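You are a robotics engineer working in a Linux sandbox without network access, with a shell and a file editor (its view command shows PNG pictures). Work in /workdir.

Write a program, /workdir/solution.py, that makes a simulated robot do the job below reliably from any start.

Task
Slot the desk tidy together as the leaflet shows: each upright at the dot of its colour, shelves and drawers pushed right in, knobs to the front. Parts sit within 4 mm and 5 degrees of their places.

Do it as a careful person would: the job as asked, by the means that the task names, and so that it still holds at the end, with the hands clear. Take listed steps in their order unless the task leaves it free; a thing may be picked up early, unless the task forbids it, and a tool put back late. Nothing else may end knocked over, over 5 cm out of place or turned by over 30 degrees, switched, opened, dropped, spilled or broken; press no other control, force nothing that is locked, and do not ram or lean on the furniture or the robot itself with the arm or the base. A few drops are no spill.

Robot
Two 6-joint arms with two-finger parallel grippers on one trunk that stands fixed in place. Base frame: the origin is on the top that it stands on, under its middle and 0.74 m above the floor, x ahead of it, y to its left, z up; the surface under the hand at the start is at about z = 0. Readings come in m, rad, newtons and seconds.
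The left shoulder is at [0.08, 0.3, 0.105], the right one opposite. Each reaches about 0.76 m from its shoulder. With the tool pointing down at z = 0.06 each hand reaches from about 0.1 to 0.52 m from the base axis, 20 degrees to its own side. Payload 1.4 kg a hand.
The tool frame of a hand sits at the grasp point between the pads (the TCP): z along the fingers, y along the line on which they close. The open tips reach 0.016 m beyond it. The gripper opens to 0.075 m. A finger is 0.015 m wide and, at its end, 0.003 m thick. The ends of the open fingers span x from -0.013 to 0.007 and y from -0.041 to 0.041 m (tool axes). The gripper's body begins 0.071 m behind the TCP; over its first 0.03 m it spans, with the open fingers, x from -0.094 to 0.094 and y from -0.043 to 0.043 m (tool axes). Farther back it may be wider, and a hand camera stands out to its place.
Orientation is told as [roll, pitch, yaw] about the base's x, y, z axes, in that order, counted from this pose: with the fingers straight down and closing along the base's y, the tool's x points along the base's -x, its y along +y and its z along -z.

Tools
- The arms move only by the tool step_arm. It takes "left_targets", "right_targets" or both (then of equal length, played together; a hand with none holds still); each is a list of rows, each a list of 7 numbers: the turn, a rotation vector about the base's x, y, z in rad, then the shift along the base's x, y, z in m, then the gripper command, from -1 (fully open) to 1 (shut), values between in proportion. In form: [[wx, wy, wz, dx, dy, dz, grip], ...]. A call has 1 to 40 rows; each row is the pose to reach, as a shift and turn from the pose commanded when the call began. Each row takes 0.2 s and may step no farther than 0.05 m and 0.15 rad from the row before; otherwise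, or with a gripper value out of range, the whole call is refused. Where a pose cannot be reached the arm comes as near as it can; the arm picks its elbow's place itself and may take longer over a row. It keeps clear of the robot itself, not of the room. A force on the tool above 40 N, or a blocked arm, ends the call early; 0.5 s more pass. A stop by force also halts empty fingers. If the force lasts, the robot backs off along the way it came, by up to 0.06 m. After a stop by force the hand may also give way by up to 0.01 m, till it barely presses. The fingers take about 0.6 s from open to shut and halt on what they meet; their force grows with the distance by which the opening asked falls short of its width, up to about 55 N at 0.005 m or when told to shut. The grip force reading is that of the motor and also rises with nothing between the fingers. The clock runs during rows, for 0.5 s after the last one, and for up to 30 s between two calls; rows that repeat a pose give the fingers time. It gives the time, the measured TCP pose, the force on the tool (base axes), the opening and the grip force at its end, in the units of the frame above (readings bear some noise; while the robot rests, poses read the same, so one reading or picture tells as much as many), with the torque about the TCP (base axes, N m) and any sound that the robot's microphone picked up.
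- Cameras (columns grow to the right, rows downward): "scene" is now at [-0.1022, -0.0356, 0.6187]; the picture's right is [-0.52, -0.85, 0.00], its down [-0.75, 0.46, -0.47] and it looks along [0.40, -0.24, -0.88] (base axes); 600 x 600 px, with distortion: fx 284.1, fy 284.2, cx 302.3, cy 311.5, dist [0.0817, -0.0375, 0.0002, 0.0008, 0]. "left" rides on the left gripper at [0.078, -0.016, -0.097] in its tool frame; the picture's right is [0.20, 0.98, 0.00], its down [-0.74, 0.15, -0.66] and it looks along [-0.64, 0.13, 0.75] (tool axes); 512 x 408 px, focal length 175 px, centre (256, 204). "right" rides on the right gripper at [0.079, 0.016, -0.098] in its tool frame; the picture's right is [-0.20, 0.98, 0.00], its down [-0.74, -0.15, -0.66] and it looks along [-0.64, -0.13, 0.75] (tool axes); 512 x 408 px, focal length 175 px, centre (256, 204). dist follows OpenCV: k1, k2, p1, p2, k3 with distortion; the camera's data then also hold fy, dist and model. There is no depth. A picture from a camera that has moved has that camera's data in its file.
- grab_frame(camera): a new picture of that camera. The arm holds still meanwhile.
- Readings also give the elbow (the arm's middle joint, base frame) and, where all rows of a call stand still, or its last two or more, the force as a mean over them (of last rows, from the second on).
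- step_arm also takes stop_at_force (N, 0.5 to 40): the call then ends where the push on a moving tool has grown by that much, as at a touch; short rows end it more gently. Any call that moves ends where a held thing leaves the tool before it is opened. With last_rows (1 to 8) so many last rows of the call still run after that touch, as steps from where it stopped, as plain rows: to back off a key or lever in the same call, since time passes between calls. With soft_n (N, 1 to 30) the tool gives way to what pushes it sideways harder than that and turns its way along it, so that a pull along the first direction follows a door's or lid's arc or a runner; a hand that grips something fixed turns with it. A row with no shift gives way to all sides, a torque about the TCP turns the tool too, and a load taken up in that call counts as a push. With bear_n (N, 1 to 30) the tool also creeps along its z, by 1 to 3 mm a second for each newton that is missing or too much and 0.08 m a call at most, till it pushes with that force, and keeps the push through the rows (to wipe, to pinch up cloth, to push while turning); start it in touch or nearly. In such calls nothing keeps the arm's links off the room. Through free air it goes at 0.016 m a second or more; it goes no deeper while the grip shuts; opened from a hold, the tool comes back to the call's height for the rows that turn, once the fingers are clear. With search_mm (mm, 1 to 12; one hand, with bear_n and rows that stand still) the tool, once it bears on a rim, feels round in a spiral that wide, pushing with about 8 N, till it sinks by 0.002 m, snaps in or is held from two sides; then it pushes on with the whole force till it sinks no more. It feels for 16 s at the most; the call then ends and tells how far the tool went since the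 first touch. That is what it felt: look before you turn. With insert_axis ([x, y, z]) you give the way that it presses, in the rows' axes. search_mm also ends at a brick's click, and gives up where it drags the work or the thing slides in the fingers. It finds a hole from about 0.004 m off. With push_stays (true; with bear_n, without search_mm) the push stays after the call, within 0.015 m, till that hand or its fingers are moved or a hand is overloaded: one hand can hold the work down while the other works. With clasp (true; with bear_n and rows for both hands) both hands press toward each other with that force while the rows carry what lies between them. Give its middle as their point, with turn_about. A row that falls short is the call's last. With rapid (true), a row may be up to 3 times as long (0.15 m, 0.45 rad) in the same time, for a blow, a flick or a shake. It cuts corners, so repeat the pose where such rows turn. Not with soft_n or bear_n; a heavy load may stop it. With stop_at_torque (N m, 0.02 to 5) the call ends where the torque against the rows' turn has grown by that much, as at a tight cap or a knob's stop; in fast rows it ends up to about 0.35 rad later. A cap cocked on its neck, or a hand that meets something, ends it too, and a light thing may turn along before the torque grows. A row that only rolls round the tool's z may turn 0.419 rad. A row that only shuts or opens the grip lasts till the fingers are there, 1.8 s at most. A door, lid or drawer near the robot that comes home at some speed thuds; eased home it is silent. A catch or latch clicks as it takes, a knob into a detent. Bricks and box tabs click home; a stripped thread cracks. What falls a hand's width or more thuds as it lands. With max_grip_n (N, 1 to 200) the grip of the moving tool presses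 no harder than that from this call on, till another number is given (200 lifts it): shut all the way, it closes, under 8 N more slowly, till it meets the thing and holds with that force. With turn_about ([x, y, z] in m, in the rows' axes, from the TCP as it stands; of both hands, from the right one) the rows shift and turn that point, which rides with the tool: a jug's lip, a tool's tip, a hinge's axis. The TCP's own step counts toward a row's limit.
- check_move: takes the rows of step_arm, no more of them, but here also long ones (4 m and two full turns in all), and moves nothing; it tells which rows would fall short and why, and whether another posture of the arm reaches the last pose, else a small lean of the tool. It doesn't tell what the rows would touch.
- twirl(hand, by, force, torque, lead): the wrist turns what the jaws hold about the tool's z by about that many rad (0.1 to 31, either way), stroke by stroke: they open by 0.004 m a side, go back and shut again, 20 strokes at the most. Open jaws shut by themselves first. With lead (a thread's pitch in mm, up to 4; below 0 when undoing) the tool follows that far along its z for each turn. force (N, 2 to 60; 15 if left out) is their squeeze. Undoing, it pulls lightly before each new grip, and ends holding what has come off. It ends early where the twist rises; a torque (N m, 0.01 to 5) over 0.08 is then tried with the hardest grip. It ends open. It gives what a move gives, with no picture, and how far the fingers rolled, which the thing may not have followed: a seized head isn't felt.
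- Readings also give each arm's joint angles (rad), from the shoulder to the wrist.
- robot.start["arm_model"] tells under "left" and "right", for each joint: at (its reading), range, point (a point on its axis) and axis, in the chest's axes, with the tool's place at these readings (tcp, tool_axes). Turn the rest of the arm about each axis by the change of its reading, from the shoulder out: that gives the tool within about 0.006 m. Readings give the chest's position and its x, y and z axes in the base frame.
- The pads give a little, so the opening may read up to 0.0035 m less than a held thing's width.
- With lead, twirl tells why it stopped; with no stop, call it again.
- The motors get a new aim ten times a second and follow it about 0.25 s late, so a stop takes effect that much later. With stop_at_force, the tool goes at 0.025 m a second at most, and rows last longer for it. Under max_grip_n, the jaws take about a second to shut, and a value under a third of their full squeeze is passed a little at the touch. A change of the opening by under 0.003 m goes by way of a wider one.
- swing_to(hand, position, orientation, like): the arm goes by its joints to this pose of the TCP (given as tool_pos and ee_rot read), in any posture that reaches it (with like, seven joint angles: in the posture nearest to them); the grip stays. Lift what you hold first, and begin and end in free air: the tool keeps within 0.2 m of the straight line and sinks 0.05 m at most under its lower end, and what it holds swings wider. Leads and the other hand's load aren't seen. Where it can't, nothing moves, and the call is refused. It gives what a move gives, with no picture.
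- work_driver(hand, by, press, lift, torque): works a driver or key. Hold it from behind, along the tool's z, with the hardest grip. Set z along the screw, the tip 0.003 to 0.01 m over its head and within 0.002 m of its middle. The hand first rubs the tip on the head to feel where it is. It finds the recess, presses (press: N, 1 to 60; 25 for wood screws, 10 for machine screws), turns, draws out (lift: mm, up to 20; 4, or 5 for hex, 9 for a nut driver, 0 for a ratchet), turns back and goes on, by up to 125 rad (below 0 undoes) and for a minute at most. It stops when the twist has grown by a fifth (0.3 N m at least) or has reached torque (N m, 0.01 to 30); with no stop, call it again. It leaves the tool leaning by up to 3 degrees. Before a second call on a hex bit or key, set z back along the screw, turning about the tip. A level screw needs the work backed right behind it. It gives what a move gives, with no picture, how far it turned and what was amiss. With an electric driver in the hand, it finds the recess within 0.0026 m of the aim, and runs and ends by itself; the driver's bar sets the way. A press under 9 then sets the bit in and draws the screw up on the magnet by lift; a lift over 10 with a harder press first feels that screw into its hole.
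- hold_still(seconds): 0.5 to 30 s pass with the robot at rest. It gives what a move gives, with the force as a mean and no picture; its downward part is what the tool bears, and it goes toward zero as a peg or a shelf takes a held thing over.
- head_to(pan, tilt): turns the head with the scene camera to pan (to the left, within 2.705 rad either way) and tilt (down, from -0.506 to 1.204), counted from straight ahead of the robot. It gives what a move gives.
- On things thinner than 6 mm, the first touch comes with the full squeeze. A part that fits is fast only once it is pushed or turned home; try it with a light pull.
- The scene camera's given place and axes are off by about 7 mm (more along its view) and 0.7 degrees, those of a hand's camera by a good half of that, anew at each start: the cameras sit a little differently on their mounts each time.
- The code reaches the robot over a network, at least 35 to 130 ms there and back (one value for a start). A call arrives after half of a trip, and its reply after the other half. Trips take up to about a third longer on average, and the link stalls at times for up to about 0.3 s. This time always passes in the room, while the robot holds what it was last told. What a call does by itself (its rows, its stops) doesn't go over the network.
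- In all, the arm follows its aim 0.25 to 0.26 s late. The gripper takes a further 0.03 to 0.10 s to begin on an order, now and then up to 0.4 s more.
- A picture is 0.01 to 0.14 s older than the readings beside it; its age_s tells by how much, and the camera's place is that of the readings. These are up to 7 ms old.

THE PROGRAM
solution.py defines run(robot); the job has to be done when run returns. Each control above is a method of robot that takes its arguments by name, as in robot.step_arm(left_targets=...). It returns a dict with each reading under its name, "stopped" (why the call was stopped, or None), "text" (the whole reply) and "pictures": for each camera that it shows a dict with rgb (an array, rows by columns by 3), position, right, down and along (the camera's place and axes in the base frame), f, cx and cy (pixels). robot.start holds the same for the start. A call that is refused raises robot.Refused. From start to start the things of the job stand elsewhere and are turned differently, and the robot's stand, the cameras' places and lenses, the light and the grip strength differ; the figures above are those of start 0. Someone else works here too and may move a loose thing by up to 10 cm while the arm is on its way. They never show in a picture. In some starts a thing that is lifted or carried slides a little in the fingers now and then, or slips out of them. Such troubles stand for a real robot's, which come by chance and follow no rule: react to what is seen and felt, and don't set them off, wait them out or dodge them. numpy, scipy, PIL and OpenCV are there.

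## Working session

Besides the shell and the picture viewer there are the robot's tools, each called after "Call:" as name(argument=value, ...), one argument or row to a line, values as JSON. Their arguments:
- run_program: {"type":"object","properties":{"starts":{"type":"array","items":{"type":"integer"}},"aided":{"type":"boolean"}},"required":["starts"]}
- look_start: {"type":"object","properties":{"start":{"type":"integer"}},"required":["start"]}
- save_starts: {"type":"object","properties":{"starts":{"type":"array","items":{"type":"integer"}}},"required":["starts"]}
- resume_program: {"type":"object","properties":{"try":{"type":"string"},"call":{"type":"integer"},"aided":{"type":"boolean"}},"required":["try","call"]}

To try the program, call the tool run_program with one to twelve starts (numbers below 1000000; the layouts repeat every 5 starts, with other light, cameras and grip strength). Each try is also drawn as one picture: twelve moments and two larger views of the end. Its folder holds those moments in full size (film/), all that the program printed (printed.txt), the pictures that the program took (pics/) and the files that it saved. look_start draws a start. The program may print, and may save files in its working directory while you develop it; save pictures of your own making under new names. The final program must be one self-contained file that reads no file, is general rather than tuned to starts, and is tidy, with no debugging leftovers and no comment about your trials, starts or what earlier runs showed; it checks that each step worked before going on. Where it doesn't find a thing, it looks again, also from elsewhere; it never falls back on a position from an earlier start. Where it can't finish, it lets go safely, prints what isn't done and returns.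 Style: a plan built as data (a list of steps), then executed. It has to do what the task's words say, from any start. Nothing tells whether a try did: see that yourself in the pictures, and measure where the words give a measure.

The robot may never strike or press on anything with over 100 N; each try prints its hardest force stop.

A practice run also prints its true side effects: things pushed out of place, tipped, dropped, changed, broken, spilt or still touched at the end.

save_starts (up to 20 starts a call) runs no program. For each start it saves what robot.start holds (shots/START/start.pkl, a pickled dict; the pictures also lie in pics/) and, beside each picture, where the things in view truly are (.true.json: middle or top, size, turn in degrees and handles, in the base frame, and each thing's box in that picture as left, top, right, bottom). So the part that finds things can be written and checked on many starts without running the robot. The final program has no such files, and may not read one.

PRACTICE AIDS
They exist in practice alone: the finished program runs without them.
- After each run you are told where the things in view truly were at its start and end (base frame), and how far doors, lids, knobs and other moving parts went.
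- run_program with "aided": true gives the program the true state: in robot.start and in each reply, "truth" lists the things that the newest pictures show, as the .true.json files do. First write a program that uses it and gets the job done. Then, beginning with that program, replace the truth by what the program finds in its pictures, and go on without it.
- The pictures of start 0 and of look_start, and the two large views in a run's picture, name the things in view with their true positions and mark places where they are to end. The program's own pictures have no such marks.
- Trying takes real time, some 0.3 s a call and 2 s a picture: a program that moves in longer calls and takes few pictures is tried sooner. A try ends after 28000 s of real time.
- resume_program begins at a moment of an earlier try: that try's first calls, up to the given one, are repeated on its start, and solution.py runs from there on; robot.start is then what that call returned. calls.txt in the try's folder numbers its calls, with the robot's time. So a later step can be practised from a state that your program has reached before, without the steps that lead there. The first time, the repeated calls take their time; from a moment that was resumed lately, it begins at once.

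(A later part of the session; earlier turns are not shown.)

```bash
cd /workdir; cat src/l_handle.py src/g_arm.py
```

```text
# ---------------------------------------------------------------- taking up and putting down

SEATED = ((1, 1, 0.3), (0.7, 0.7, 0.7)), ((4, 4, 1), (2, 2, 3))


def over(hold, clearance):
    """The tool's pose straight over its grip, with the fingertips some mm above the part."""
    rise = hold.part.shape.bounds[1, 2] - hold.grip[2, 3] + (16 + clearance) * MM
    return hold.arm.link.eased(shift(z=rise) @ hold.part.pose @ hold.grip)


def check_grip(hold):
    if not hold.is_firm:
        debug("grip", hold.arm.opening)
        raise Trouble(f"the {hold.part.name} is not between the fingers")


def refit_held(bench, hold, view):
    """Learns from a picture whether a part has slid down or swung round in the fingers; tells if it was found."""
    arm, part, fits = hold.arm, hold.part, []
    near_finger = [0, 1, 2] if arm.hand == "left" else [3, 4, 5]
    view.blind = view.covered(apply(arm.pose, gripper_lumps(arm.opening)[near_finger + [6, 7]]), 1)
    others = [thing.body for thing in bench.known() if thing is not part]
    taken, closing = arm.pose @ hold.first_seat, arm.pose[:3, 1]
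    pads = frame(np.c_[cross(closing, taken[:3, 2]), closing, taken[:3, 2]], apply(arm.pose, 8 * MM * Z))
    for start, shifts, turns, reach in ((part.pose, (0.6, 0.4, 0.6), (0.5, 0.4, 0.5), 4),
                                        (taken @ at(z=-3), (2, 0.4, 5), (0.5, 3, 0.5), 24),
                                        (taken @ at(z=-5), (3, 0.5, 9), (0.7, 10, 0.7), 44)):
        fit = Fit(view, [(part.shape, start)], freedom(pads, shifts, turns), others, reach, HeldOutline)
        fits.append((fit.quality - 0.02 * len(fits) ** 2, fit.motion @ start))
        debug("  held", part.name, round(fit.quality, 2), fit.count, tw(inverse(pads) @ fits[-1][1] @ inverse(taken) @ pads))
        keep("held", view, [(part.shape, start)], others, fit)
        if len(fits) > 1 and max(quality for quality, _ in fits) > 0.62:
            break
    quality, pose = max(fits, key=lambda entry: entry[0])
    if quality > 0.35:
        part.seat = inverse(arm.pose) @ pose
    return quality > 0.35


def close_in(bench, hold):
    """Brings the open fingers round a part; tells False if that has been moved or the hand cannot get there."""
    arm, part, root, expected = hold.arm, hold.part, hold.part.root, hold.part.pose
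    arm.set_fingers(hold.kind.opening * MM)
    bench.reach(arm, over(hold, 35))
    if not bench.sight(arm, root):
        bench.inspect(root)
        return False
    if apart(expected, part.pose) > 0.025:
        return False
    arm.glide(over(hold, 8))
    view = bench.sight(arm, root)
    if not view or apart(expected, part.pose) > 0.03:
        return False
    if part is not root and not bench.refit(view, part, *SEATED):
        raise Trouble(f"the {part.name} is not in the {root.name}")
    if arm.settle(over(hold, 6), tolerance=1.3 * MM) < 5 * MM:
        arm.glide(part.pose @ hold.grip, 0.005)
        if apart(arm.pose, part.pose @ hold.grip) < 10 * MM:
            return True
        arm.glide(over(hold, 8))
    arm.shun(arm.link.joints(part.pose @ hold.grip))
    return False


def pick(bench, hold):
    """Takes a part up; tells False, with nothing touched, if the hold has to be chosen anew."""
    arm, part, root = hold.arm, hold.part, hold.part.root
    if not close_in(bench, hold):
        return False
    arm.set_fingers(0)
    astray = pose_twist(inverse(arm.pose) @ part.pose @ hold.grip)
    debug("gripped", part.name, tw(twist_pose(astray)), arm.opening)
    hold.origin, hold.first_seat = (part.carrier, part.seat), twist_pose(astray * (1, 0, 1, 0, 1, 0)) @ inverse(hold.grip)
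    part.put(arm, hold.first_seat)
    bench.hold = hold
    check_grip(hold)
    lifted = at(z=hold.kind.lift) @ arm.pose
    arm.glide(between(arm.pose, lifted, 0.6), 0.004)
    arm.settle(arm.link.eased(lifted, 0), tolerance=4 * MM)
    bench.doubt.widen(root, (1, 1, 0.3))
    check_grip(hold)
    if not refit_held(bench, hold, arm.look()):
        raise Trouble(f"the {part.name} does not show in the hand")
    return True


def release(bench, carrier, seat):
    """Opens the fingers round the held part, which now sits in a carrier or on the table, and lifts them clear."""
    hold, bench.hold = bench.hold, None
    arm, part = hold.arm, hold.part
    arm.relax()
    if carrier is None:
        bench.stand(part, seat, 4)
    else:
        part.put(carrier, seat)
    arm.set_fingers(min(hold.kind.thickness + 10, hold.kind.opening) * MM)
    top = apply(part.pose, part.shape.hull.corners)[:, 2].max()
    arm.glide(arm.link.eased(shift(z=max(top + 26 * MM - arm.pose[2, 3], 0)) @ arm.pose), 0.006)


def set_down(bench, carrier, seat):
    """Puts the held part down in a carrier or on the table, feeling round a little if it stays up."""
    hold = bench.hold
    arm, part = hold.arm, hold.part

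    def tool(x=0, y=0, z=0):
        return at(x, y, z) @ (seat if carrier is None else carrier.pose @ seat) @ inverse(part.seat)

    bench.reach(arm, tool(z=hold.kind.lift))
    check_grip(hold)
    view = arm.look()
    if carrier is not None:
        bench.find(arm, view, carrier)
    refit_held(bench, hold, view)
    for x, y in ((0, 0), (1, 1), (-1, -1), (1, -1), (-1, 1)):
        arm.settle(arm.link.eased(tool(x, y, hold.kind.lift - 5)), tolerance=2 * MM)
        arm.glide(tool(x, y, -4), 0.003)
        if (arm.pose - tool())[2, 3] < 9 * MM:
            break
    release(bench, carrier, seat)
    bench.sight(arm, part.root)


def place_base(bench, step):
    """Carries the base to where the hands have room for all steps."""
    for _ in range(4):
        goal = best_base_pose(bench)
        hold, pose = best_carry(bench, goal)
        if pick(bench, hold):
            set_down(bench, None, pose)
            if apart(pose, goal) < 0.02 and rehearse(bench, bench.base.pose, SCANT / 2):
                return
    raise Trouble("the base cannot be brought within reach")


def fetch(bench, step):
    """Takes up a part for a step, by way of another place if no hand can take it straight to the tidy."""
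    for _ in range(8):
        hold, stopover = best_move(bench, step, ENOUGH) or best_move(bench, step, SCANT) or (None, None)
        if hold is None:
            raise Trouble(f"no hand can bring the {step.parts[0]} to its place")
        if pick(bench, hold):
            if stopover is None:
                return
            set_down(bench, *stopover)
    raise Trouble(f"the {step.parts[0]} cannot be taken up")


# ---------------------------------------------------------------- moving an arm

WIDEST = 0.075


class Trouble(Exception):
    """A step cannot go on as it was meant to."""


class Arm:
    """One arm, steered by its joints. told is the linkage as the robot takes it, link as the pictures teach it.

    aim is the command, less the arm's sag. way tells in which direction each joint last moved, and
    shunned lists postures that did not work.
    """

    def __init__(self, robot, hand):
        self.robot, self.hand = robot, hand
        self.told, self.link = Linkage(hand), Linkage(hand)
        self.take(robot.start)
        self.aim, self.way = self.joints, np.zeros(6)
        self.width, self.shunned = self.opening, np.empty((0, 6))
        self.given_mount = inverse(self.pose) @ View(robot.start["pictures"][hand]).read
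        self.mount, self.calibrated = self.given_mount, False

    def take(self, reply):
        rotation = Rotation.from_euler("xyz", reply[self.hand + "_ee_rot"]).as_matrix() @ TOOL_DOWN
        self.joints = self.told.joints(frame(rotation, reply[self.hand + "_tool_pos"]))
        self.opening = reply[self.hand + "_opening"]
        self.force = np.array(reply[self.hand + "_contact_force"])
        self.reply = reply

    @property
    def pose(self):
        return self.link.pose(self.joints)

    @property
    def camera(self):
        return self.pose @ self.mount

    @property
    def twists(self):
        return self.link.corrections(self.joints)

    @property
    def give(self):
        """Twists for how far the camera may be bent away from its pose in free air."""
        return np.c_[freedom(self.camera, 0.7, 0.1), self.link.twists(self.joints) * 0.2 * DEG]

    def correct(self, amounts):
        self.link.correct(amounts)

    def shun(self, joints):
        self.shunned = np.vstack([self.shunned, joints])

    def send(self, commands):
        """Plays rows of joint angles; tells whether they all ran."""
        commands = list(np.clip(commands, JOINT_RANGE[0] + 0.005, JOINT_RANGE[1] - 0.005))
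        while commands:
            rows = [self.aim]
            while commands and len(rows) <= 40:
                step = pose_twist(inverse(self.told.pose(rows[-1])) @ self.told.pose(commands[0]))
                size = max(norm(step[:3]) / 0.042, norm(step[3:]) / 0.13)
                rows.append(commands.pop(0) if size <= 1 else rows[-1] + (commands[0] - rows[-1]) / np.ceil(size))
            start, *poses = self.told.pose(np.array(rows))
            grip = np.clip(1 - 2 * self.width / WIDEST, -1, 1)
            targets = [[*turn_vector(pose @ inverse(start)), *(pose - start)[:3, 3], grip] for pose in poses]
            try:
                self.take(self.robot.step_arm(**{self.hand + "_targets": np.array(targets).tolist()}))
            except self.robot.Refused as refusal:
                raise Trouble(f"the {self.hand} arm refuses a move") from refusal
            self.aim = rows[-1]
            trace(self)
            if self.reply["stopped"] or "out of reach" in self.reply["text"]:
                self.shun(self.aim)
                self.aim, self.way = self.joints, np.zeros(6)
            if self.reply["stopped"]:
                return False
        return True

    def follow(self, path):
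        """Goes along rows of joint angles, leading each joint by what its friction swallows."""
        commands, before = [], self.joints
        for joints in path:
            onward = (joints - before) * self.way > 0
            moving = onward | (np.abs(joints - before) > 1.2e-3)
            self.way = np.where(moving, np.sign(joints - before), self.way)
            before = np.where(moving, joints, before)
            commands.append(joints + self.way * self.link.friction(joints))
        return self.send(commands + commands[-1:])

    def move(self, path):
        """Follows a path through free air, and learns the sag from where the joints come to rest."""
        if not self.follow(path):
            raise Trouble(f"the {self.hand} arm was stopped on its way")
        self.aim = np.where(self.way != 0, self.joints + self.way * self.link.friction(self.joints), self.aim)

    def solve(self, poses):
        joints = self.link.joints(np.array(poses))
        if leeway(joints).min() < -0.08:
            raise Trouble(f"the {self.hand} arm cannot reach there")
        return joints

    def straight(self, pose, step=0.008):
        """Joint angles along the straight line to a pose."""
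        start = self.pose
        twist = pose_twist(inverse(start) @ pose)
        count = 1 + int(max(norm(twist[:3]), 0.2 * norm(twist[3:])) / step)
        return self.solve([between(start, pose, (k + 1) / count) for k in range(count)])

    def glide(self, pose, step=0.008):
        self.move(self.straight(pose, step))

    def settle(self, pose, point=(0, 0, 0), tolerance=0.9 * MM):
        """In free air: goes straight to a pose and trims the joints until a point of the tool is there; gives the miss."""
        for _ in range(4):
            self.glide(pose)
            miss = max(norm(apply(self.pose, point) - apply(pose, point)),
                       0.12 * norm(turn_vector(inverse(pose) @ self.pose)))
            debug("  settle", (self.link.joints(pose) - self.joints) * 1000, self.way, round(miss / MM, 2))
            if miss < tolerance:
                break
        return miss

    def press(self, poses, point, forces):
        """In touch: goes on from the first of some poses, the soft joints wound up to push at a point of the tool."""
        path, commands = self.solve(poses), []
        for before, joints, force in zip(path, path[1:], forces[1:]):
            giving = np.linalg.solve(self.link.twists(joints), np.r_[force * 0.3 * MM, 0, 0, 0])
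            lead = np.clip((joints - before + giving) / 6e-4, -1, 1) * self.link.friction(joints)
            commands.append(joints + lead + force @ self.link.levers(joints, point) / STIFFNESS)
        self.way = np.zeros(6)
        if not self.send(commands + commands[-1:]):
            raise Trouble(f"the {self.hand} arm was stopped")

    def relax(self):
        self.way = np.zeros(6)
        self.send([self.joints] * 2)

    def set_fingers(self, width):
        if width != self.width:
            self.width = width
            self.send([self.aim] * 3)

    def find_fingers(self, view):
        """Learns from a picture of the open fingers where the camera truly sits."""
        view.pose = self.given_mount
        fingers = [(Wires(finger_lines(self.hand, self.opening)), np.eye(4))]
        fit = Fit(view, fingers, freedom(view.pose, (3, 3, 5), 0.3), reach=30)
        debug("fingers", self.hand, round(fit.quality, 2), tw(inverse(view.pose) @ inverse(fit.motion) @ view.pose))
        if fit.quality > 0.6:
            self.mount, self.calibrated = inverse(fit.motion) @ self.given_mount, True

    def look(self):
        view = View(self.robot.grab_frame(camera=self.hand)["pictures"][self.hand])
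        self.joints = self.told.joints(view.read @ inverse(self.given_mount))
        if not self.calibrated and self.opening > 0.06:
            self.find_fingers(view)
        view.pose = self.camera
        view.blind = view.covered(apply(self.pose, gripper_lumps(self.opening)), 1)
        return view

    def hulls(self):
        pose, places = self.link.unfold(self.joints)
        links = [rod(first, last, LINK_RADIUS) for first, last in zip(places, places[1:])]
        hand = Hull(np.r_[gripper_lumps(self.opening).reshape(-1, 3), self.mount[None, :3, 3] + (0.02, 0, 0)])
        return [(hull, np.eye(4)) for hull in links] + [self.link.column, (hand, pose)]


class Head:
    """The scene camera, with what the pictures teach about how it sits."""

    def __init__(self, robot, arms):
        self.robot, self.arms = robot, arms
        self.read, self.fix = np.eye(4), np.eye(4)

    @property
    def camera(self):
        return self.read @ self.fix

    @property
    def twists(self):
        return freedom(self.camera, 1, 1)

    @property
    def give(self):
        return freedom(self.camera, 0.7, 0.1)

    def correct(self, amounts):
        self.fix = self.fix @ twist_pose(amounts * np.repeat((MM, DEG), 3))

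    def look(self):
        view = View(self.robot.grab_frame(camera="scene")["pictures"]["scene"])
        self.read = view.read
        view.pose = self.camera
        view.blind = view.covered([apply(pose, hull.corners) for arm in self.arms for hull, pose in arm.hulls()], 4)
        return view
```

```bash
cd /workdir; cat src/h_bench.py src/c_parts.py src/i_survey.py
```

```text
# ---------------------------------------------------------------- what is known of the table

PARKED = np.array([-0.4, -1.0, 1.9, 0.67, 1.57, 0.0])
SHELVES = ("shelf 1", "shelf 2", "shelf 3")
STANDING = ("base", "long holder", "short holder", "shelf rest", "pink drawer", "mint drawer", "purple drawer")
SURE, LIKELY = 0.72, 0.41


def grip_pose(point, facing, lean):
    """A tool pose at a point (mm): camera facing that way round z, fingers leaning the same way (degrees)."""
    return at(*point) @ spin(z=facing * DEG) @ spin(y=-lean * DEG) @ frame(TOOL_DOWN)


def hand_room(arm, poses):
    """For many tool poses: the joints' leeway, or less near the trunk, the arm's column and shunned postures."""
    joints = arm.link.joints(poses)
    told, places = arm.told.unfold(np.nan_to_num(joints))
    points = np.stack([places[..., 2, :], places[..., 3, :], (told @ arm.mount)[..., :3, 3], told[..., :3, 3]], axis=-2)
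    trunk = np.hypot(points[..., 0] + 0.22 * np.maximum(points[..., 2] - 0.04, 0), points[..., 1]) - 0.04
    gaps = np.minimum(trunk, COLUMN.distance(points - arm.told.foot)) - (LINK_RADIUS, LINK_RADIUS, CAMERA_RADIUS, 0.03)
    shunned = np.any(norm((joints[..., None, :] - arm.shunned) * JOINT_LEVER) < 0.025, axis=-1)
    return np.minimum(np.minimum(leeway(joints), 4 * gaps.min(-1)), np.where(shunned, -0.015, 1))


def unpacked_kit():
    """All things by name, the parts sitting in their holders."""
    shapes = {"base": base_shape(), "back board": board_shape(), "panda rail": rail_shape(),
              "lemon panel": panel_shape(), "shelf rest": rest_shape(),
              "long holder": Shape([block(-125, 125, -55, 55, 0, 20, "pine")]),
              "short holder": Shape([block(-80, 80, -50, 50, 0, 20, "pine")])}
    for colour, grooves in zip(SLOT_X, ((0, 1), (1, "panel"), ("panel", 2), (2, 0))):
        shapes[colour + " upright"] = upright_shape(colour, *grooves)
    shapes.update({name: shelf_shape() for name in SHELVES})
    shapes.update({paint + " drawer": drawer_shape(paint) for paint in ("pink", "mint", "purple")})
    things = {name: Thing(name, shape) for name, shape in shapes.items()}
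    for name, seat in (("lemon panel", at(0, -36, 5)), ("panda rail", at(0, 0, 5)), ("back board", at(0, 36, 0))):
        things[name].put(things["long holder"], seat)
    for colour, x in zip(SLOT_X, (-57, -19, 19, 57)):
        things[colour + " upright"].put(things["short holder"], at(x))
    for name, x in zip(SHELVES, (-88, 0, 88)):
        things[name].put(things["shelf rest"], at(x, 0, 14))
    return things


class Doubt:
    """The joint uncertainty (mm, degrees) of the arms' offsets, the scene camera's seat and the things' places."""

    def __init__(self, spreads):
        ends = np.cumsum([len(values) for values in spreads.values()])
        self.span = {owner: np.arange(end - len(spreads[owner]), end) for owner, end in zip(spreads, ends)}
        self.matrix = np.diag(np.concatenate(list(spreads.values())) ** 2.0)

    def widen(self, owner, spreads):
        self.matrix[self.span[owner], self.span[owner]] += np.square(spreads)

    def rows(self, eye, thing):
        """How each error would move a thing in the picture of a camera, as twists."""
        rows = np.zeros((6, len(self.matrix)))
        rows[:, self.span[eye]], rows[:, self.span[thing]] = -eye.twists, thing.twists
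        return rows

    def spreads(self, owner):
        """Independent corrections (columns), each one spread large."""
        return np.linalg.cholesky(self.matrix[np.ix_(self.span[owner], self.span[owner])])

    def tilt(self, eye):
        """By how many degrees a camera may be turned from its pose."""
        return np.linalg.norm(eye.twists[3:] @ self.spreads(eye)) / np.sqrt(3) / DEG

    def explains(self, eye, thing, twist, noise):
        rows = self.rows(eye, thing)
        return twist @ np.linalg.solve(rows @ self.matrix @ rows.T + noise, twist) < 20

    def learn(self, eye, thing, twist, noise):
        """Shares out a seen misplacement among its likely causes; a surprising one means that the thing moved."""
        rows = self.rows(eye, thing)
        for spread in (0, 3, 10, 60):
            self.widen(thing, (spread, spread, spread / 2))
            if self.explains(eye, thing, twist, noise):
                break
        else:
            rows[:, self.span[eye]] = 0
        expected = rows @ self.matrix @ rows.T + noise
        debug("  learn", thing.name, spread, round(twist @ np.linalg.solve(expected, twist), 1))
        gain = np.linalg.solve(expected, rows @ self.matrix).T
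        self.matrix = self.matrix - gain @ expected @ gain.T
        for owner, span in self.span.items():
            owner.correct(gain[span] @ twist)


class Bench:
    """The arms, the things, and the looking and travelling that every step needs.

    hold is the hold on the part that is being carried, if any; fitted tells which part each step has put in.
    """

    def __init__(self, robot):
        self.robot = robot
        self.arms = [Arm(robot, hand) for hand in HANDS]
        self.things = unpacked_kit()
        self.base, self.hold, self.fitted = self.things["base"], None, {}
        self.head, self.zones = Head(robot, self.arms), [leaflet_zone(-1, 1)]
        self.doubt = Doubt({self.head: (6, 6, 9, 0.7, 0.7, 0.7),
                            **{arm: (0.7, 0.7, 1, 3, 2.3, 3.3, 2, 2, 2) for arm in self.arms},
                            **{thing: (0, 0, 0) for thing in self.things.values()}})

    def known(self):
        return [thing for thing in self.things.values() if thing.root.seat is not None]

    def standing(self):
        return [thing for thing in self.known() if thing.carrier is None]

    def carried(self, carrier):
        return [thing for thing in self.things.values() if thing.carrier is carrier]

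    def loose(self, names):
        """Those of some parts that are not in the tidy yet."""
        return [self.things[name] for name in names if self.things[name].carrier is not self.base]

    def group(self, root, pose):
        """The bodies of a thing and of what sits in it, if it stood at a pose."""
        return [(root.shape, pose)] + [(thing.shape, pose @ thing.seat) for thing in self.carried(root)]

    def strangers(self, root):
        return [thing.body for thing in self.known() if thing.root is not root]

    def other(self, arm):
        return self.arms[1 - self.arms.index(arm)]

    def obstacles(self, but=()):
        fixtures = [(hull, np.eye(4)) for hull in (*TRUNK, WALL, *self.zones)]
        return fixtures + [thing.obstacle for thing in self.known() if thing not in but]

    # ------------------------------------------------------------ travelling

    def travel(self, arm, joints):
        load = self.carried(arm)
        sweep = Sweep(arm, self.obstacles(load) + self.other(arm).hulls(), max(arm.opening, arm.width),
                      [(thing.shape, thing.seat) for thing in load])
        for margin, rounds in ((0.025, 24), (0.016, 50), (0.009, 120)):
            corners = Route(sweep, arm.joints, joints, margin).corners(rounds)
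            if corners is not None:
                break
        else:
            raise Trouble(f"there is no free way for the {arm.hand} arm")
        debug("travel", arm.hand, margin, len(corners), round(norm(np.diff(corners, axis=0) * JOINT_LEVER).sum(), 2), joints)
        path = []
        for first, last in zip(corners, corners[1:]):
            count = 4 + int(norm((last - first) * JOINT_LEVER) / 0.026)
            path += list(first + np.sin(np.linspace(0, np.pi / 2, count + 1)[1:, None]) ** 2 * (last - first))
        arm.move(path)

    def park(self, arm):
        if np.abs(arm.joints - PARKED).max() > 0.15:
            self.travel(arm, PARKED)

    def stand_back(self):
        for arm in self.arms:
            self.park(arm)

    def reach(self, arm, pose):
        """Takes a hand to a pose, or one leaned a little from it, with the other arm out of the way."""
        self.park(self.other(arm))
        self.travel(arm, arm.solve(arm.link.eased(pose)))

    # ------------------------------------------------------------ looking

    def stand(self, thing, pose, spread):
        """Takes a thing to stand at a pose, give or take some millimetres."""
        thing.put(None, pose)
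        self.doubt.widen(thing, (spread, spread, spread / 2))

    def locate(self, view, root, area, tilt):
        """The likeliest pose of a thing in an area of the table, and the share of its outline that is found there."""
        others, found = self.strangers(root), [(0.0, 0.0, np.eye(4))]
        hidden = view.blind | view.covered([apply(pose, shape.hull.corners) for shape, pose in others], 0)
        for colour, place in likely_places(view, self.group(root, np.eye(4)), hidden, area, 4):
            pixels_per_mm = MM * view.focal[0] / norm(view.pose[:3, 3] - apply(place, root.shape.middle))
            fit = Fit(view, self.group(root, place), freedom(place, (4 + tilt, 4 + tilt, 4 * tilt), (tilt, tilt, 5)), others,
                      round(4 + (8 + 3 * tilt) * pixels_per_mm))
            if colour > 0.12 and fit.count > 30:
                found.append((fit.quality + colour, fit.quality, fit.motion @ place))
            debug("   candidate", round(colour, 2), round(fit.quality, 2), fit.count, tw(place), tw(fit.motion @ place))
        _, quality, pose = max(found, key=lambda entry: entry[0])
        debug("locate", root.name, round(quality, 2), tw(pose))
        return pose, quality

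    def find(self, eye, view, root, anywhere=False, play=1):
        """Finds a standing thing in a camera's picture and learns from that; gives the share of its outline seen.

        play is how much the camera may be bent away from its pose, counted from that of a hand in free air.
        """
        noise = eye.give @ eye.give.T * play ** 2

        def aligned():
            view.pose = eye.camera
            rows, loose = self.doubt.rows(eye, root), freedom(root.place, (3, 3, 0), (0, 0, 1.2))
            spread = rows @ self.doubt.matrix @ rows.T + noise + loose @ loose.T
            fit = Fit(view, self.group(root, root.place), np.linalg.cholesky(spread), self.strangers(root),
                      6 if eye is self.head else 16)
            debug("find", getattr(eye, "hand", "head"), root.name, round(fit.quality, 2), fit.count, tw(inverse(root.place) @ fit.motion @ root.place))
            keep("find", view, self.group(root, root.place), self.strangers(root), fit)
            return fit

        fit = None if root.place is None else aligned()
        if fit is None or fit.quality < 0.6:
            area = TABLE if fit is None or anywhere else root.place[:2, 3] + [[-0.13], [0.13]]
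            pose, quality = self.locate(view, root, area, max(self.doubt.tilt(eye), 0.7))
            if quality > max(LIKELY, fit.quality + 0.08 if fit else 0):
                debug("PLACED", root.name, tw(pose), tw(root.place) if fit else "")
                if fit is None or not self.doubt.explains(eye, root, unscrew(pose @ inverse(root.place)), 25 * noise):
                    self.stand(root, pose, 60)
                self.doubt.learn(eye, root, unscrew(pose @ inverse(root.place)), 25 * noise)
                fit = aligned()
        if fit is None or fit.quality < LIKELY:
            return 0.0
        seen = inverse(view.pose) @ fit.motion @ root.place
        self.doubt.widen(root, (0.3, 0.3, 0.1))
        self.doubt.widen(eye, 0.01 if eye is self.head else 0.08)
        self.doubt.learn(eye, root, unscrew(fit.motion), (fit.doubt + noise) * (SURE / fit.quality) ** 4)
        view.pose = eye.camera
        root.seat = root.place if eye is self.head else view.pose @ seen
        debug("  offsets", eye.link.offsets / DEG if eye is not self.head else tw(eye.fix), "place", tw(root.place)[[0, 1, 5]], "seen", tw(inverse(root.place) @ root.seat))
        return fit.quality

    def glance(self, anywhere=False):
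        """Looks over the whole table for things that are no longer where they were."""
        view = self.head.look()
        for root in self.standing():
            self.find(self.head, view, root, anywhere)
        self.zones = leaflet_zones(view)
        debug("zones", [zone.bounds[:, 1].round(2) for zone in self.zones])

    def sight(self, arm, root, play=1):
        """Finds a standing thing in a new picture of a hand's camera, and gives that picture or None."""
        view = arm.look()
        if self.doubt.tilt(arm) > 1.2:
            spreads, groups = self.doubt.spreads(arm), [self.group(thing, thing.place) for thing in self.standing()]
            arm.correct(spreads @ likely_bearing(view, groups, arm.twists @ spreads))
            debug("bearing", arm.hand, arm.link.offsets / DEG)
        return view if self.find(arm, view, root, play=play) else None

    def refit(self, view, part, *spreads):
        """Corrects a part's seat by a picture, trying wider (mm, degrees) spreads as needed; tells if it was found."""
        others, fits = [thing.body for thing in self.known() if thing is not part], []
        pixels_per_mm = MM * view.focal[0] / norm(view.pose[:3, 3] - apply(part.pose, part.shape.middle))
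        for shifts, turns in spreads:
            reach = round(3 + 2 * pixels_per_mm * (np.max(shifts) + np.max(turns)))
            fits.append(Fit(view, [part.body], freedom(part.pose, shifts, turns), others, reach))
            debug("  refit", part.name, round(fits[-1].quality, 2), fits[-1].count, tw(inverse(part.pose) @ fits[-1].motion @ part.pose))
            keep("refit", view, [part.body], others, fits[-1])
            if fits[-1].quality > SURE:
                break
        fit = fits[int(np.argmax([fit.quality - 0.04 * rank for rank, fit in enumerate(fits)]))]
        if fit.quality > 0.35:
            part.seat = part.seat @ inverse(part.pose) @ fit.motion @ part.pose
        return fit.quality > 0.35

    def viewpoints(self, point, size=0.0, facing=None, best_lean=15):
        """Hands and free poses, the best first, from which a thing of some size at a point can be seen."""
        options = []
        for arm, swing, lean, far in product(self.arms, range(-40, 41, 20), range(-15, 61, 15), (0.07, 0.11, 0.17)):
            outward = (point - arm.link.foot)[:2]
            ahead = np.arctan2(outward[1], outward[0]) if facing is None else facing
            pose = grip_pose(point / MM, ahead / DEG + swing, lean) @ shift(-0.2 * size, 0, -far)
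            room = hand_room(arm, pose)
            if room > 0.05 and not self.carried(arm):
                cost = 0.003 * abs(lean - best_lean) + 0.002 * abs(swing) + 0.6 * abs(far - 0.1) + 0.3 * norm(outward)
                options.append((cost - min(room, 0.15), arm, pose))
        given = []
        for _, arm, pose in sorted(options, key=lambda option: option[0]):
            if all(apart(pose, earlier) > 0.08 for earlier in given) and \
                    Sweep(arm, self.obstacles(), arm.width).gaps(arm.solve([pose])).min() > 0.025:
                given.append(pose)
                yield arm, pose

    def inspect(self, root, accept=lambda view: True):
        """Looks at a standing thing from close by, from several sides if need be."""
        height = max(apply(pose, shape.hull.corners)[:, 2].max() for shape, pose in self.group(root, np.eye(4)))
        for _ in range(2):
            for arm, pose in islice(self.viewpoints(apply(root.pose, 0.7 * height * Z), height), 3):
                self.reach(arm, pose)
                view = self.sight(arm, root)
                if view and accept(view):
                    return
            self.stand_back()
            self.glance(anywhere=True)
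        raise Trouble(f"the {root.name} cannot be made out")


# ---------------------------------------------------------------- the kit, in mm
# Each part's own frame is turned as it stands in the tidy: x to the right, y to the back, z up.

SLOT_X = {"red": -96.5, "yellow": -36.5, "green": 36.5, "blue": 96.5}
SHELF_LEVELS = (57.5, 102.0)
PANEL_Y, RAIL_Y, BOARD_Y = -39.3, 25.0, 45.3


def base_shape():
    edges = [-111] + [x + side for x in SLOT_X.values() for side in (-4.75, 4.75)] + [111]
    solids = [block(-105, 105, -50, 50, 0, 5), block(-111, 111, -58, -36.2, 0, 20),
              block(-111, 111, 30.2, 42.1, 0, 20), block(-111, 111, 48.6, 58, 0, 20),
              block(-111, -80.2, 42.1, 48.6, 0, 20), block(80.2, 111, 42.1, 48.6, 0, 20)]
    solids += [block(left, right, -36.2, 30.2, 0, 20) for left, right in zip(edges[::2], edges[1::2])]
    return Shape(solids, [spot(circle(x, -52.6, 4.3), 2, 20, colour) for colour, x in SLOT_X.items()])


def upright_shape(colour, left, right):
    """left and right tell the grooves of each face: "panel", or the number of shelves."""
    profile = [(-36, 7), (-35, 6), (29, 6), (30, 7), (30, 20), (42, 20), (42, 148), (28.3, 148), (28.3, 134), (21.7, 134),
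               (21.7, 148), (0, 148), (-16, 142.5), (-48, 117), (-48, 20), (-36, 20)]
    solids = [Prism(profile, 0, -1.5, 1.5)]
    for side, grooves in ((-1, left), (1, right)):
        if grooves == "panel":
            axis, cuts = 0, [PANEL_Y - 3.3, PANEL_Y + 3.3]
        else:
            axis, cuts = 1, [level + rise for level in SHELF_LEVELS[:grooves] for rise in (0, 6.6)]
        cuts = [-200] + cuts + [200]
        solids += [Prism(band(profile, axis, low, high), 0, 1.5 * side, 4.5 * side)
                   for low, high in zip(cuts[::2], cuts[1::2])]
    marks = [spot(circle(3, 130, 8.5), 0, side, colour) for side in (-4.5, 4.5)]
    return Shape(solids, marks + [spot(rectangle(-3.8, 3.8, 0.5, 18), 2, 148, colour)])


def board_shape():
    return Shape([Prism(mirrored([(80, 6), (80, 20), (101, 20), (101, 124)]), 1, -3, 3, "board")])


def rail_shape():
    notch = [(-7.2, 0), (-4.8, 5), (-4.8, 14), (4.8, 14), (4.8, 5), (7.2, 0)]
    outline = [(SLOT_X[colour] + x, z) for colour in ("green", "blue") for x, z in notch]
    outline += [(111, 0), (111, 34), (105, 40)]
    outline += [(26 * np.cos(a), 41 + 26 * np.sin(a)) for a in np.linspace(-0.04, 1.4, 6)]
    return Shape([Prism(mirrored(outline), 1, -3, 3)])


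def panel_shape():
    outline = mirrored([(33, 0), (35, 2), (35, 74), (16, 74), (13.5, 68), (7.5, 63.3), (0, 62)])
    return Shape([Prism(outline, 1, -3, 3)], [spot(circle(0, 35, 20, 16), 1, -3, "yellow")])


def shelf_shape():
    return Shape([Prism(mirrored([(26.5, -45), (28.5, -43), (28.5, 43), (26.5, 45)]), 2, 0, 6)])


def drawer_shape(paint):
    solids = [block(-24.5, 24.5, -44, 44, 0, 3, paint), Prism(circle(0, 18, 6.5, 10), 1, -56, -51),
              Prism(circle(0, 18, 3.5, 8), 1, -51, -44)]
    for side in (-1, 1):
        solids += [block(*sorted((21.5 * side, 24.5 * side)), -44, 44, 0, 35, paint),
                   block(-24.5, 24.5, *sorted((41 * side, 44 * side)), 0, 35, paint)]
    return Shape(solids)


def rest_shape():
    return Shape([block(-125, 125, y - 5, y + 5, 0, 14, "pine") for y in (-22, 22)])


# ---------------------------------------------------------------- the gripper, in mm in the tool's frame

def finger_lines(hand, opening):
    """The edges of the two fingers that stand out in the hand's own camera."""
    lines = []
    for near, (bend, top) in ((True, ((25.2, -53.8), -61.5)), (False, ((22.9, -48.5), -68))):
        outer = [(5.9, 2.7, 15), (5.9, 7.5, -11.7), (5.9, *bend), (5.9, bend[0], top)]
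        outer += [(-24, bend[0], top)] * near
        side = -1 if near == (hand == "left") else 1
        lines += [[(x, side * (y + opening / MM / 2), z) for x, y, z in line]
                  for line in (outer, [(-5.3, -0.5, 14.9), (-48.4, 2.1, -32.2)])]
    return lines


def gripper_lumps(opening):
    """Corners of convex lumps that together cover the fingers and the gripper's body."""
    cuts = [(-6, 0, 3, 16), (-30, 1, 7.6, -12), (-66, 3, 25, -50), (-90, 4, 25.5, -68)]
    lumps = []
    for side in (-1, 1):
        rings = [[(x, side * (y + opening / MM / 2), z) for x in (6, back) for y in (inner, outer)]
                 for back, inner, outer, z in cuts]
        lumps += [lower + upper for lower, upper in zip(rings, rings[1:])]
    lumps.append([(x, y, z) for x in (6, -94) for y in (-48, 48) for z in (-63, -100)])
    lumps.append([(x, y, z) for x in (-14, -74) for y in (-30, 30) for z in (-100, -165)])
    return np.array(lumps) * MM
# ---------------------------------------------------------------- the first look round

def clear_the_view(bench):
    for arm in bench.arms:
        arm.find_fingers(View(bench.robot.start["pictures"][arm.hand]))
        arm.glide(arm.link.eased(shift(z=0.09) @ arm.pose), 0.015)
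        arm.glide(arm.link.eased(shift(z=0.03) @ arm.pose, 0.3), 0.02)
    bench.stand_back()


def views_of_the_table(bench):
    """Pictures from the head: as it stands, with each arm swung aside, and turned; then from the hands."""
    head, (pan, tilt) = bench.head, bench.robot.start["head pan, tilt"]
    yield head, head.look()
    for arm in sorted(bench.arms, key=lambda arm: -arm.link.side * pan):
        bench.travel(arm, PARKED + (1.2, 0, 0, 0, 0, 0))
        yield head, head.look()
        bench.park(arm)
    for swing in (0.6, -0.6, 0):
        bench.robot.head_to(pan=pan + swing, tilt=tilt)
        yield head, head.look()
    for y in (0, 0.3, 0.6, -0.3, -0.6):
        for arm, pose in islice(bench.viewpoints(np.array([0.3, y, 0.14]), 0.2), 1):
            bench.reach(arm, pose)
            yield arm, arm.look()


def sort_uprights(bench, view):
    """Reads the colour on top of each upright in the holder; tells whether all four are plain."""
    uprights = [bench.things[colour + " upright"] for colour in SLOT_X]
    seats, mark = [upright.seat for upright in uprights], grid((-1.5, 0, 1.5), (5, 9, 13), [148]) * MM
    votes = np.array([view.likeness_at(apply(upright.pose, mark), view.blind).mean(0) for upright in uprights])
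    votes = votes[:, [PAINT_INDEX[colour] for colour in SLOT_X]]
    order = max(permutations(range(4)), key=lambda order: votes[order, range(4)].sum())
    debug("colours", order, votes[order, range(4)], votes.sum())
    for upright, place in zip(uprights, order):
        upright.seat = seats[place]
    return np.sort(votes[order, range(4)])[1] > 0.15


def survey(bench, step):
    clear_the_view(bench)
    roots = [bench.things[name] for name in STANDING]
    for eye, view in views_of_the_table(bench):
        for root in roots:
            if root.place is None:
                bench.find(eye, view, root)
        missing = [root.name for root in roots if root.place is None]
        if not missing:
            break
    else:
        raise Trouble("not found: " + ", ".join(missing))
    bench.inspect(bench.things["short holder"], partial(sort_uprights, bench))
    bench.inspect(bench.base)
```

```bash
cd /workdir; for s in 11 12 13; do echo "== $s"; grep -E "STEP|seen (shelf|pink|mint|purple)|pushed|nudge" runs/018_start$s/debug.txt | sed -n '/upper right shelf/,$p' | cut -c1-170; done
```

```text
== 11
1283.9 STEP 11 push in the upper right shelf 
1392.9 seen shelf 3 believed -24.8 [(0.76, -23.3), (0.76, -23.9), (0.46, -63.2), (0.38, -32.3)]
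1411.2   > nudge 71.3 [ 0.1 -1.8 -3.2]
1413.6   > nudge 79.1 [ 0.8 -1.2 -2.6]
1415.9   > nudge 86.8 [ 0.8 -0.3 -4. ]
1418.3   > nudge 88.2 [ 0.3 -0.5 -1.5]
1420.7   > nudge 88.8 [-2.6  0.4  0.2]
1420.7 pushed shelf 3 -23.3 -1.3 [-0.1  0.4  2.6]
1435.4 seen shelf 3 believed -1.2 [(0.55, -54.4), (0.54, -2.6), (0.48, -3.9), (0.42, -26.4)]
1453.0   > nudge 41.1 [ 0.5 -1.4 -3.3]
1455.4   > nudge 51.1 [ 0.1 -0.6 -2.6]
1457.7   > nudge 60.9 [ 1.1 -1.1 -2.2]
1460.1   > nudge 71.7 [ 0.4 -1.1 -2.2]
1462.5   > nudge 82.0 [ 0.6 -0.3 -2.3]
1464.8   > nudge 93.3 [-0.5 -1.  -2.9]
1464.8 pushed shelf 3 -54.4 1.9 [-1.6 -2.6  0.5]
1485.5 seen shelf 3 believed 0.0 [(0.47, -1.9), (0.44, -3.6), (0.24, -31.8), (0.21, -33.1)]
1493.7 STEP 12 push in the pink drawer 
1621.2 seen pink drawer believed -48.7 [(0.74, -50.8), (0.74, -50.7), (0.73, -51.2), (0.43, -11.0)]
1650.8   > nudge 43.2 [ 1.6 -0.5 -2.7]
1653.1   > nudge 53.8 [ 2.3 -0.9 -2.4]
1655.5   > nudge 63.3 [ 1.5 -0.4 -2.5]
1657.8   > nudge 75.1 [ 1.8 -0.6 -3.6]
1660.2   > nudge 85.6 [ 0.3  0.3 -2.5]
1662.6   > nudge 87.7 [-0.2 -1.6 -1.7]
1665.0   > nudge 88.2 [ 0.4 -1.3  0.4]
1667.3   > nudge 89.0 [-0.2 -2.1 -0.5]
1667.3 pushed pink drawer -50.8 -0.4 [-0.5 -0.2  2.1]
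1692.7 seen pink drawer believed 0.0 [(0.8, 0.1), (0.8, -1.0), (0.68, -5.8), (0.34, -9.8)]
1703.7 STEP 13 push in the mint drawer 
1788.7 seen mint drawer believed -32.3 [(0.75, -31.6), (0.74, -32.1), (0.74, -32.5), (0.4, -1.0)]
1807.2   > nudge 62.7 [ 0.4 -1.5 -3.5]
1809.5   > nudge 74.1 [-0.2 -0.  -3. ]
1811.9   > nudge 85.1 [ 0.4 -0.2 -2.6]
1814.2   > nudge 88.2 [-0.4 -1.1 -3.1]
1816.6   > nudge 87.9 [ 0.5 -0.8 -1.3]
1819.0   > nudge 88.0 [-0.7 -1.6  0.1]
1819.0 pushed mint drawer -31.6 -1.7 [-0.3  0.6  1.6]
1829.2 seen mint drawer believed -1.0 [(0.52, 1.6), (0.46, -0.6), (0.37, -28.5), (0.36, -27.3)]
1839.3 STEP 14 push in the purple drawer 
2302.5 seen purple drawer believed -30.3 [(0.65, -27.1), (0.65, -27.6), (0.3, -24.1), (0.27, -51.4)]
2322.3   > nudge 65.2 [ 0.   0.  -2.6]
2324.6   > nudge 74.2 [ 0.5  0.2 -4.6]
2327.0   > nudge 84.8 [ 0.6  0.6 -3. ]
2329.4   > nudge 88.5 [-0.7 -0.5 -1.4]
2331.7   > nudge 88.8 [-0.6 -1.2 -0.5]
2334.1   > nudge 90.4 [-1.  -0.4  1.2]
2334.1 pushed purple drawer -27.1 1.7 [0.3 1.5 0.4]
2346.6 seen purple drawer believed 0.0 [(0.64, 0.7), (0.63, -0.8), (0.36, -6.2), (0.32, -57.9)]
2357.1 STEP 15 check the shelves and drawers 
2364.6 seen shelf 1 believed 0.0 [(0.8, 1.6), (0.64, 0.2), (0.45, -37.7), (0.23, -33.4)]
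2385.0 seen shelf 2 believed 0.0 [(0.76, 1.2), (0.63, -38.4), (0.38, -23.3), (0.37, -31.3)]
2391.6 seen shelf 3 believed -1.9 [(0.56, 0.8), (0.41, -1.2), (0.31, -38.0), (0.3, -39.4)]
2410.6 seen pink drawer believed 0.0 [(0.7, 0.1), (0.67, -0.6), (0.3, -22.8), (0.19, -7.2)]
2430.2 seen mint drawer believed 0.0 [(0.49, 1.3), (0.45, 0.5), (0.35, -22.7), (0.19, -18.0)]
2435.4 seen purple drawer believed 0.0 [(0.37, -4.4), (0.36, 1.3), (0.35, -4.8), (0.35, -28.9)]
2455.0   > nudge 91.6 [ 0.8  0.1 -3.5]
2455.0 pushed purple drawer -4.4 2.1 [-2.2 -2.8 -0.1]
2466.8 seen purple drawer believed 0.0 [(0.69, -0.3), (0.67, -1.6), (0.37, -6.5), (0.33, -58.2)]
== 12
1147.7 STEP 11 push in the upper right shelf 
1271.2 seen shelf 3 believed -22.1 [(0.81, -18.3), (0.8, -19.0), (0.55, -64.3), (0.46, -32.6)]
1300.1   > nudge 77.0 [-0.6 -2.6 -1.4]
1302.5   > nudge 86.1 [-1.3 -3.1 -0.8]
1305.0   > nudge 88.5 [-1.3 -2.8 -1.4]
1307.4   > nudge 89.6 [-1.4 -3.1 -1.6]
1309.8   > nudge 89.5 [ 0.4 -3.3  0.2]
1309.8 pushed shelf 3 -18.3 -2.6 [ 1.1 -3.1 -0.4]
1316.0 seen shelf 3 believed -0.5 [(0.51, 0.2), (0.5, -2.1), (0.39, -78.4), (0.37, -8.4)]
1324.8 STEP 12 push in the pink drawer 
1457.2 seen pink drawer believed -51.4 [(0.82, -50.1), (0.81, -50.5), (0.78, -51.0), (0.44, -15.6)]
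1465.5   > nudge 43.3 [-0.4 -0.6 -0.6]
1467.9   > nudge 55.1 [-1.9 -0.8 -0.9]
1470.3   > nudge 66.8 [-0.4 -0.1 -0.6]
1472.7   > nudge 77.8 [-1.4  0.2 -0.5]
1475.1   > nudge 88.6 [-2.4  0.4 -1. ]
1477.5   > nudge 90.8 [-2.8  1.4  0.8]
1477.5 pushed pink drawer -50.1 0.4 [ 0.   2.9 -1.4]
1483.5 seen pink drawer believed 0.0 [(0.79, -9.5), (0.77, -6.7), (0.77, -8.1), (0.64, -1.4)]
1490.7   > nudge 84.5 [-0.4 -1.5 -0.5]
1493.1   > nudge 90.7 [-0.3  0.6 -3.1]
1493.1 pushed pink drawer -9.5 0.4 [-3.1 -0.6 -0.6]
1499.3 seen pink drawer believed 0.0 [(0.74, -6.3), (0.74, -7.1), (0.7, -4.1), (0.7, -7.8)]
1510.1 STEP 13 push in the mint drawer 
1628.8 seen mint drawer believed -30.5 [(0.8, -30.0), (0.8, -30.4), (0.78, -29.5), (0.53, 2.9)]
1645.8   > nudge 62.5 [-1.  -1.3 -1.6]
1648.2   > nudge 69.8 [-0.6 -1.6 -1.5]
1650.7   > nudge 76.8 [-0.5 -1.1 -1.2]
1653.1   > nudge 82.7 [ 0.4 -0.4 -1.1]
1655.5   > nudge 85.1 [ 0.8 -1.9 -1.1]
1657.9   > nudge 87.0 [-0.8 -0.6  0.1]
1660.3   > nudge 86.8 [-0.6  0.1  0.7]
1660.3 pushed mint drawer -30.0 -4.7 [ 0.5  0.8 -0.1]
1684.6 seen mint drawer believed -2.2 [(0.71, -3.5), (0.68, -4.2), (0.58, -2.9), (0.42, -20.8)]
1712.2   > nudge 89.9 [-0.7 -0.4 -1. ]
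1714.6   > nudge 90.4 [ 1.3 -0.1 -1.7]
1717.0   > nudge 90.3 [-1.2  0.  -0.1]
1717.0 pushed mint drawer -3.5 -1.2 [-0.4  1.1  0. ]
1744.3 seen mint drawer believed 0.0 [(0.81, -0.6), (0.81, -2.7), (0.63, -6.9), (0.5, -45.5)]
1756.0 STEP 14 push in the purple drawer 
1836.5 seen purple drawer believed -30.2 [(0.73, -28.6), (0.72, -29.2), (0.71, -29.7), (0.67, -28.6)]
1865.7   > nudge 65.7 [ 1.5 -0.9 -0.3]
1868.1   > nudge 74.7 [ 0.7 -1.  -1.2]
1870.5   > nudge 83.4 [ 0.2 -1.5 -1.8]
1873.0   > nudge 89.0 [-1.4  0.5 -0.5]
1875.4   > nudge 88.8 [-2.2  0.6  0.3]
1877.8   > nudge 88.7 [-2.2  0.6  1.3]
1877.8 pushed purple drawer -28.6 -0.1 [ 0.6  2.5 -0.6]
1900.2 seen purple drawer believed -0.3 [(0.66, -0.2), (0.56, 0.3), (0.43, -3.9), (0.37, -39.7)]
1910.7 STEP 15 check the shelves and drawers 
1917.4 seen shelf 1 believed -6.9 [(0.76, 0.1), (0.73, 0.8), (0.5, -41.6), (0.32, -37.0)]
1933.0 seen shelf 2 believed 0.0 [(0.82, 1.7), (0.67, -39.8), (0.51, -33.7), (0.48, -31.9)]
1937.7 seen shelf 3 believed 0.0 [(0.83, 3.4), (0.57, -1.7), (0.42, -59.0), (0.3, -29.8)]
1953.7 seen pink drawer believed -6.3 [(0.72, 1.4), (0.7, 0.8), (0.4, -23.0), (0.29, -8.2)]
1958.3 seen mint drawer believed -0.6 [(0.78, 1.7), (0.76, 0.1), (0.47, -22.8), (0.29, -18.7)]
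1977.3 seen purple drawer believed -0.2 [(0.56, 0.9), (0.46, -5.9), (0.39, -7.0), (0.37, -31.7)]
== 13
1170.3 STEP 11 push in the upper right shelf 
1268.9 seen shelf 3 believed -16.2 [(0.82, -15.2), (0.81, -15.7), (0.78, -14.4), (0.67, -18.1)]
1280.2   > nudge 77.3 [ 0.5 -2.4 -1.6]
1282.6   > nudge 85.1 [-0.6 -3.3 -1.7]
1285.0   > nudge 89.4 [-0.4 -3.5 -1.2]
1287.4   > nudge 89.2 [-1.2 -2.1 -1.4]
1289.9   > nudge 89.4 [ 0.3 -2.5 -0.7]
1289.9 pushed shelf 3 -15.2 -2.2 [ 0.3 -2.6 -0.3]
1312.2 seen shelf 3 believed -0.6 [(0.53, -78.3), (0.42, -0.5), (0.35, -40.5), (0.34, -6.4)]
1326.1   > nudge 17.3 [ 0.7 -1.1 -1.9]
1328.5   > nudge 27.5 [ 0.9 -0.8 -1. ]
1330.9   > nudge 37.8 [ 1.3 -1.3 -1.8]
1333.4   > nudge 48.0 [ 1.  -1.8 -1.6]
1335.8   > nudge 57.3 [ 0.7 -1.7 -2.8]
1338.2   > nudge 67.5 [ 1.2 -0.2 -3. ]
1340.6   > nudge 77.5 [ 0.9 -0.7 -1.9]
1343.0   > nudge 87.5 [ 0.5 -1.4 -3.2]
1345.5   > nudge 91.8 [-0.2 -1.6 -3.9]
1345.5 pushed shelf 3 -78.3 1.7 [-3.  -2.9  0.2]
1357.5 seen shelf 3 believed 0.0 [(0.57, -1.8), (0.57, -2.8), (0.4, -27.1), (0.39, -27.8)]
1368.1 STEP 12 push in the pink drawer 
1484.4 seen pink drawer believed -49.4 [(0.79, -49.3), (0.79, -49.6), (0.78, -49.9), (0.43, -11.3)]
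1510.9   > nudge 44.2 [-0.5 -0.6 -0.7]
1513.3   > nudge 53.3 [ 0.7 -0.4 -1.7]
1515.7   > nudge 62.5 [-0.2 -0.9 -0.9]
1518.2   > nudge 71.4 [-0.7 -1.1 -0.1]
1520.6   > nudge 80.9 [-1.6 -0.6  0.9]
1523.0   > nudge 88.3 [-1.  -1.7 -0. ]
1525.4   > nudge 89.1 [-2.7 -0.9  0.8]
1525.4 pushed pink drawer -49.3 -1.8 [-0.2  2.8  0.9]
1551.7 seen pink drawer believed 0.0 [(0.84, -9.5), (0.84, -9.0), (0.81, -1.2), (0.36, -47.4)]
1558.7   > nudge 86.4 [ 1.1 -0.8 -1. ]
1561.1   > nudge 89.6 [-1.2 -0.9 -3.1]
1563.5   > nudge 89.7 [-1.2 -1.6 -2.5]
1566.0   > nudge 90.0 [-2.5  0.3 -2.9]
1566.0 pushed pink drawer -9.5 0.6 [-3.6  1.3 -0.3]
1572.0 seen pink drawer believed 0.0 [(0.83, 1.0), (0.78, -4.9), (0.76, -4.5), (0.39, -9.5)]
1581.2 STEP 13 push in the mint drawer 
1699.7 seen mint drawer believed -31.6 [(0.82, -31.2), (0.8, -31.6), (0.73, -31.0), (0.45, -0.1)]
1711.9   > nudge 61.3 [ 0.3 -0.6  0.2]
1714.3   > nudge 70.9 [ 0.8 -0.9 -0.9]
1716.8   > nudge 80.5 [-0.7 -1.4  0.4]
1719.2   > nudge 89.5 [-0.8 -0.6 -0.7]
1719.2 pushed mint drawer -31.2 -1.8 [-0.9  0.5  0.6]
1725.8 seen mint drawer believed 0.0 [(0.8, -8.2), (0.79, -1.6), (0.79, -0.2), (0.46, -46.6)]
1734.7   > nudge 84.5 [ 1.4 -0.4 -0.8]
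1737.2   > nudge 88.9 [-1.9  0.9 -3. ]
1739.6   > nudge 88.9 [-3.3  0.5 -1.5]
1742.0   > nudge 89.2 [-1.9  0.5 -1.3]
1742.0 pushed mint drawer -8.2 0.2 [-1.9  1.3 -0.5]
1765.7 seen mint drawer believed 0.0 [(0.74, 1.7), (0.72, 0.2), (0.45, -27.5), (0.43, -29.9)]
1776.4 STEP 14 push in the purple drawer 
1874.9 seen purple drawer believed -32.8 [(0.73, -30.3), (0.73, -30.9), (0.65, -30.1), (0.33, -54.3)]
1904.0   > nudge 62.9 [ 1.3 -1.5 -1.3]
1906.4   > nudge 71.8 [-0.2 -1.3 -0.6]
1908.8   > nudge 79.4 [ 0.5 -0.8 -0.9]
1911.2   > nudge 87.2 [ 0.5 -0.8 -0.9]
1913.6   > nudge 88.6 [-1.  -0.9  0.4]
1916.1   > nudge 88.9 [-2.  -0.2  0.3]
1916.1 pushed purple drawer -30.3 -0.7 [-0.5  2.   0.2]
1938.8 seen purple drawer believed -0.1 [(0.71, 1.0), (0.46, -3.3), (0.33, -36.9), (0.33, -37.0)]
1947.1 STEP 15 check the shelves and drawers 
1953.1 seen shelf 1 believed -0.2 [(0.67, 1.1), (0.47, -39.4), (0.33, -2.2), (0.3, -34.4)]
1957.4 seen shelf 2 believed 0.0 [(0.78, 1.3), (0.66, -37.8), (0.56, -32.9), (0.54, -33.5)]
1960.0 seen shelf 3 believed -1.8 [(0.74, 3.0), (0.55, -2.2), (0.36, -57.1), (0.35, -28.4)]
1965.0 seen pink drawer believed 0.0 [(0.73, 1.6), (0.71, 0.6), (0.35, -22.9), (0.24, -19.0)]
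1971.7 seen mint drawer believed 0.0 [(0.67, 1.5), (0.58, 0.3), (0.38, -22.5), (0.21, -18.2)]
1974.2 seen purple drawer believed 0.0 [(0.58, 0.6), (0.5, -5.2), (0.36, -6.5), (0.33, -46.6)]
```

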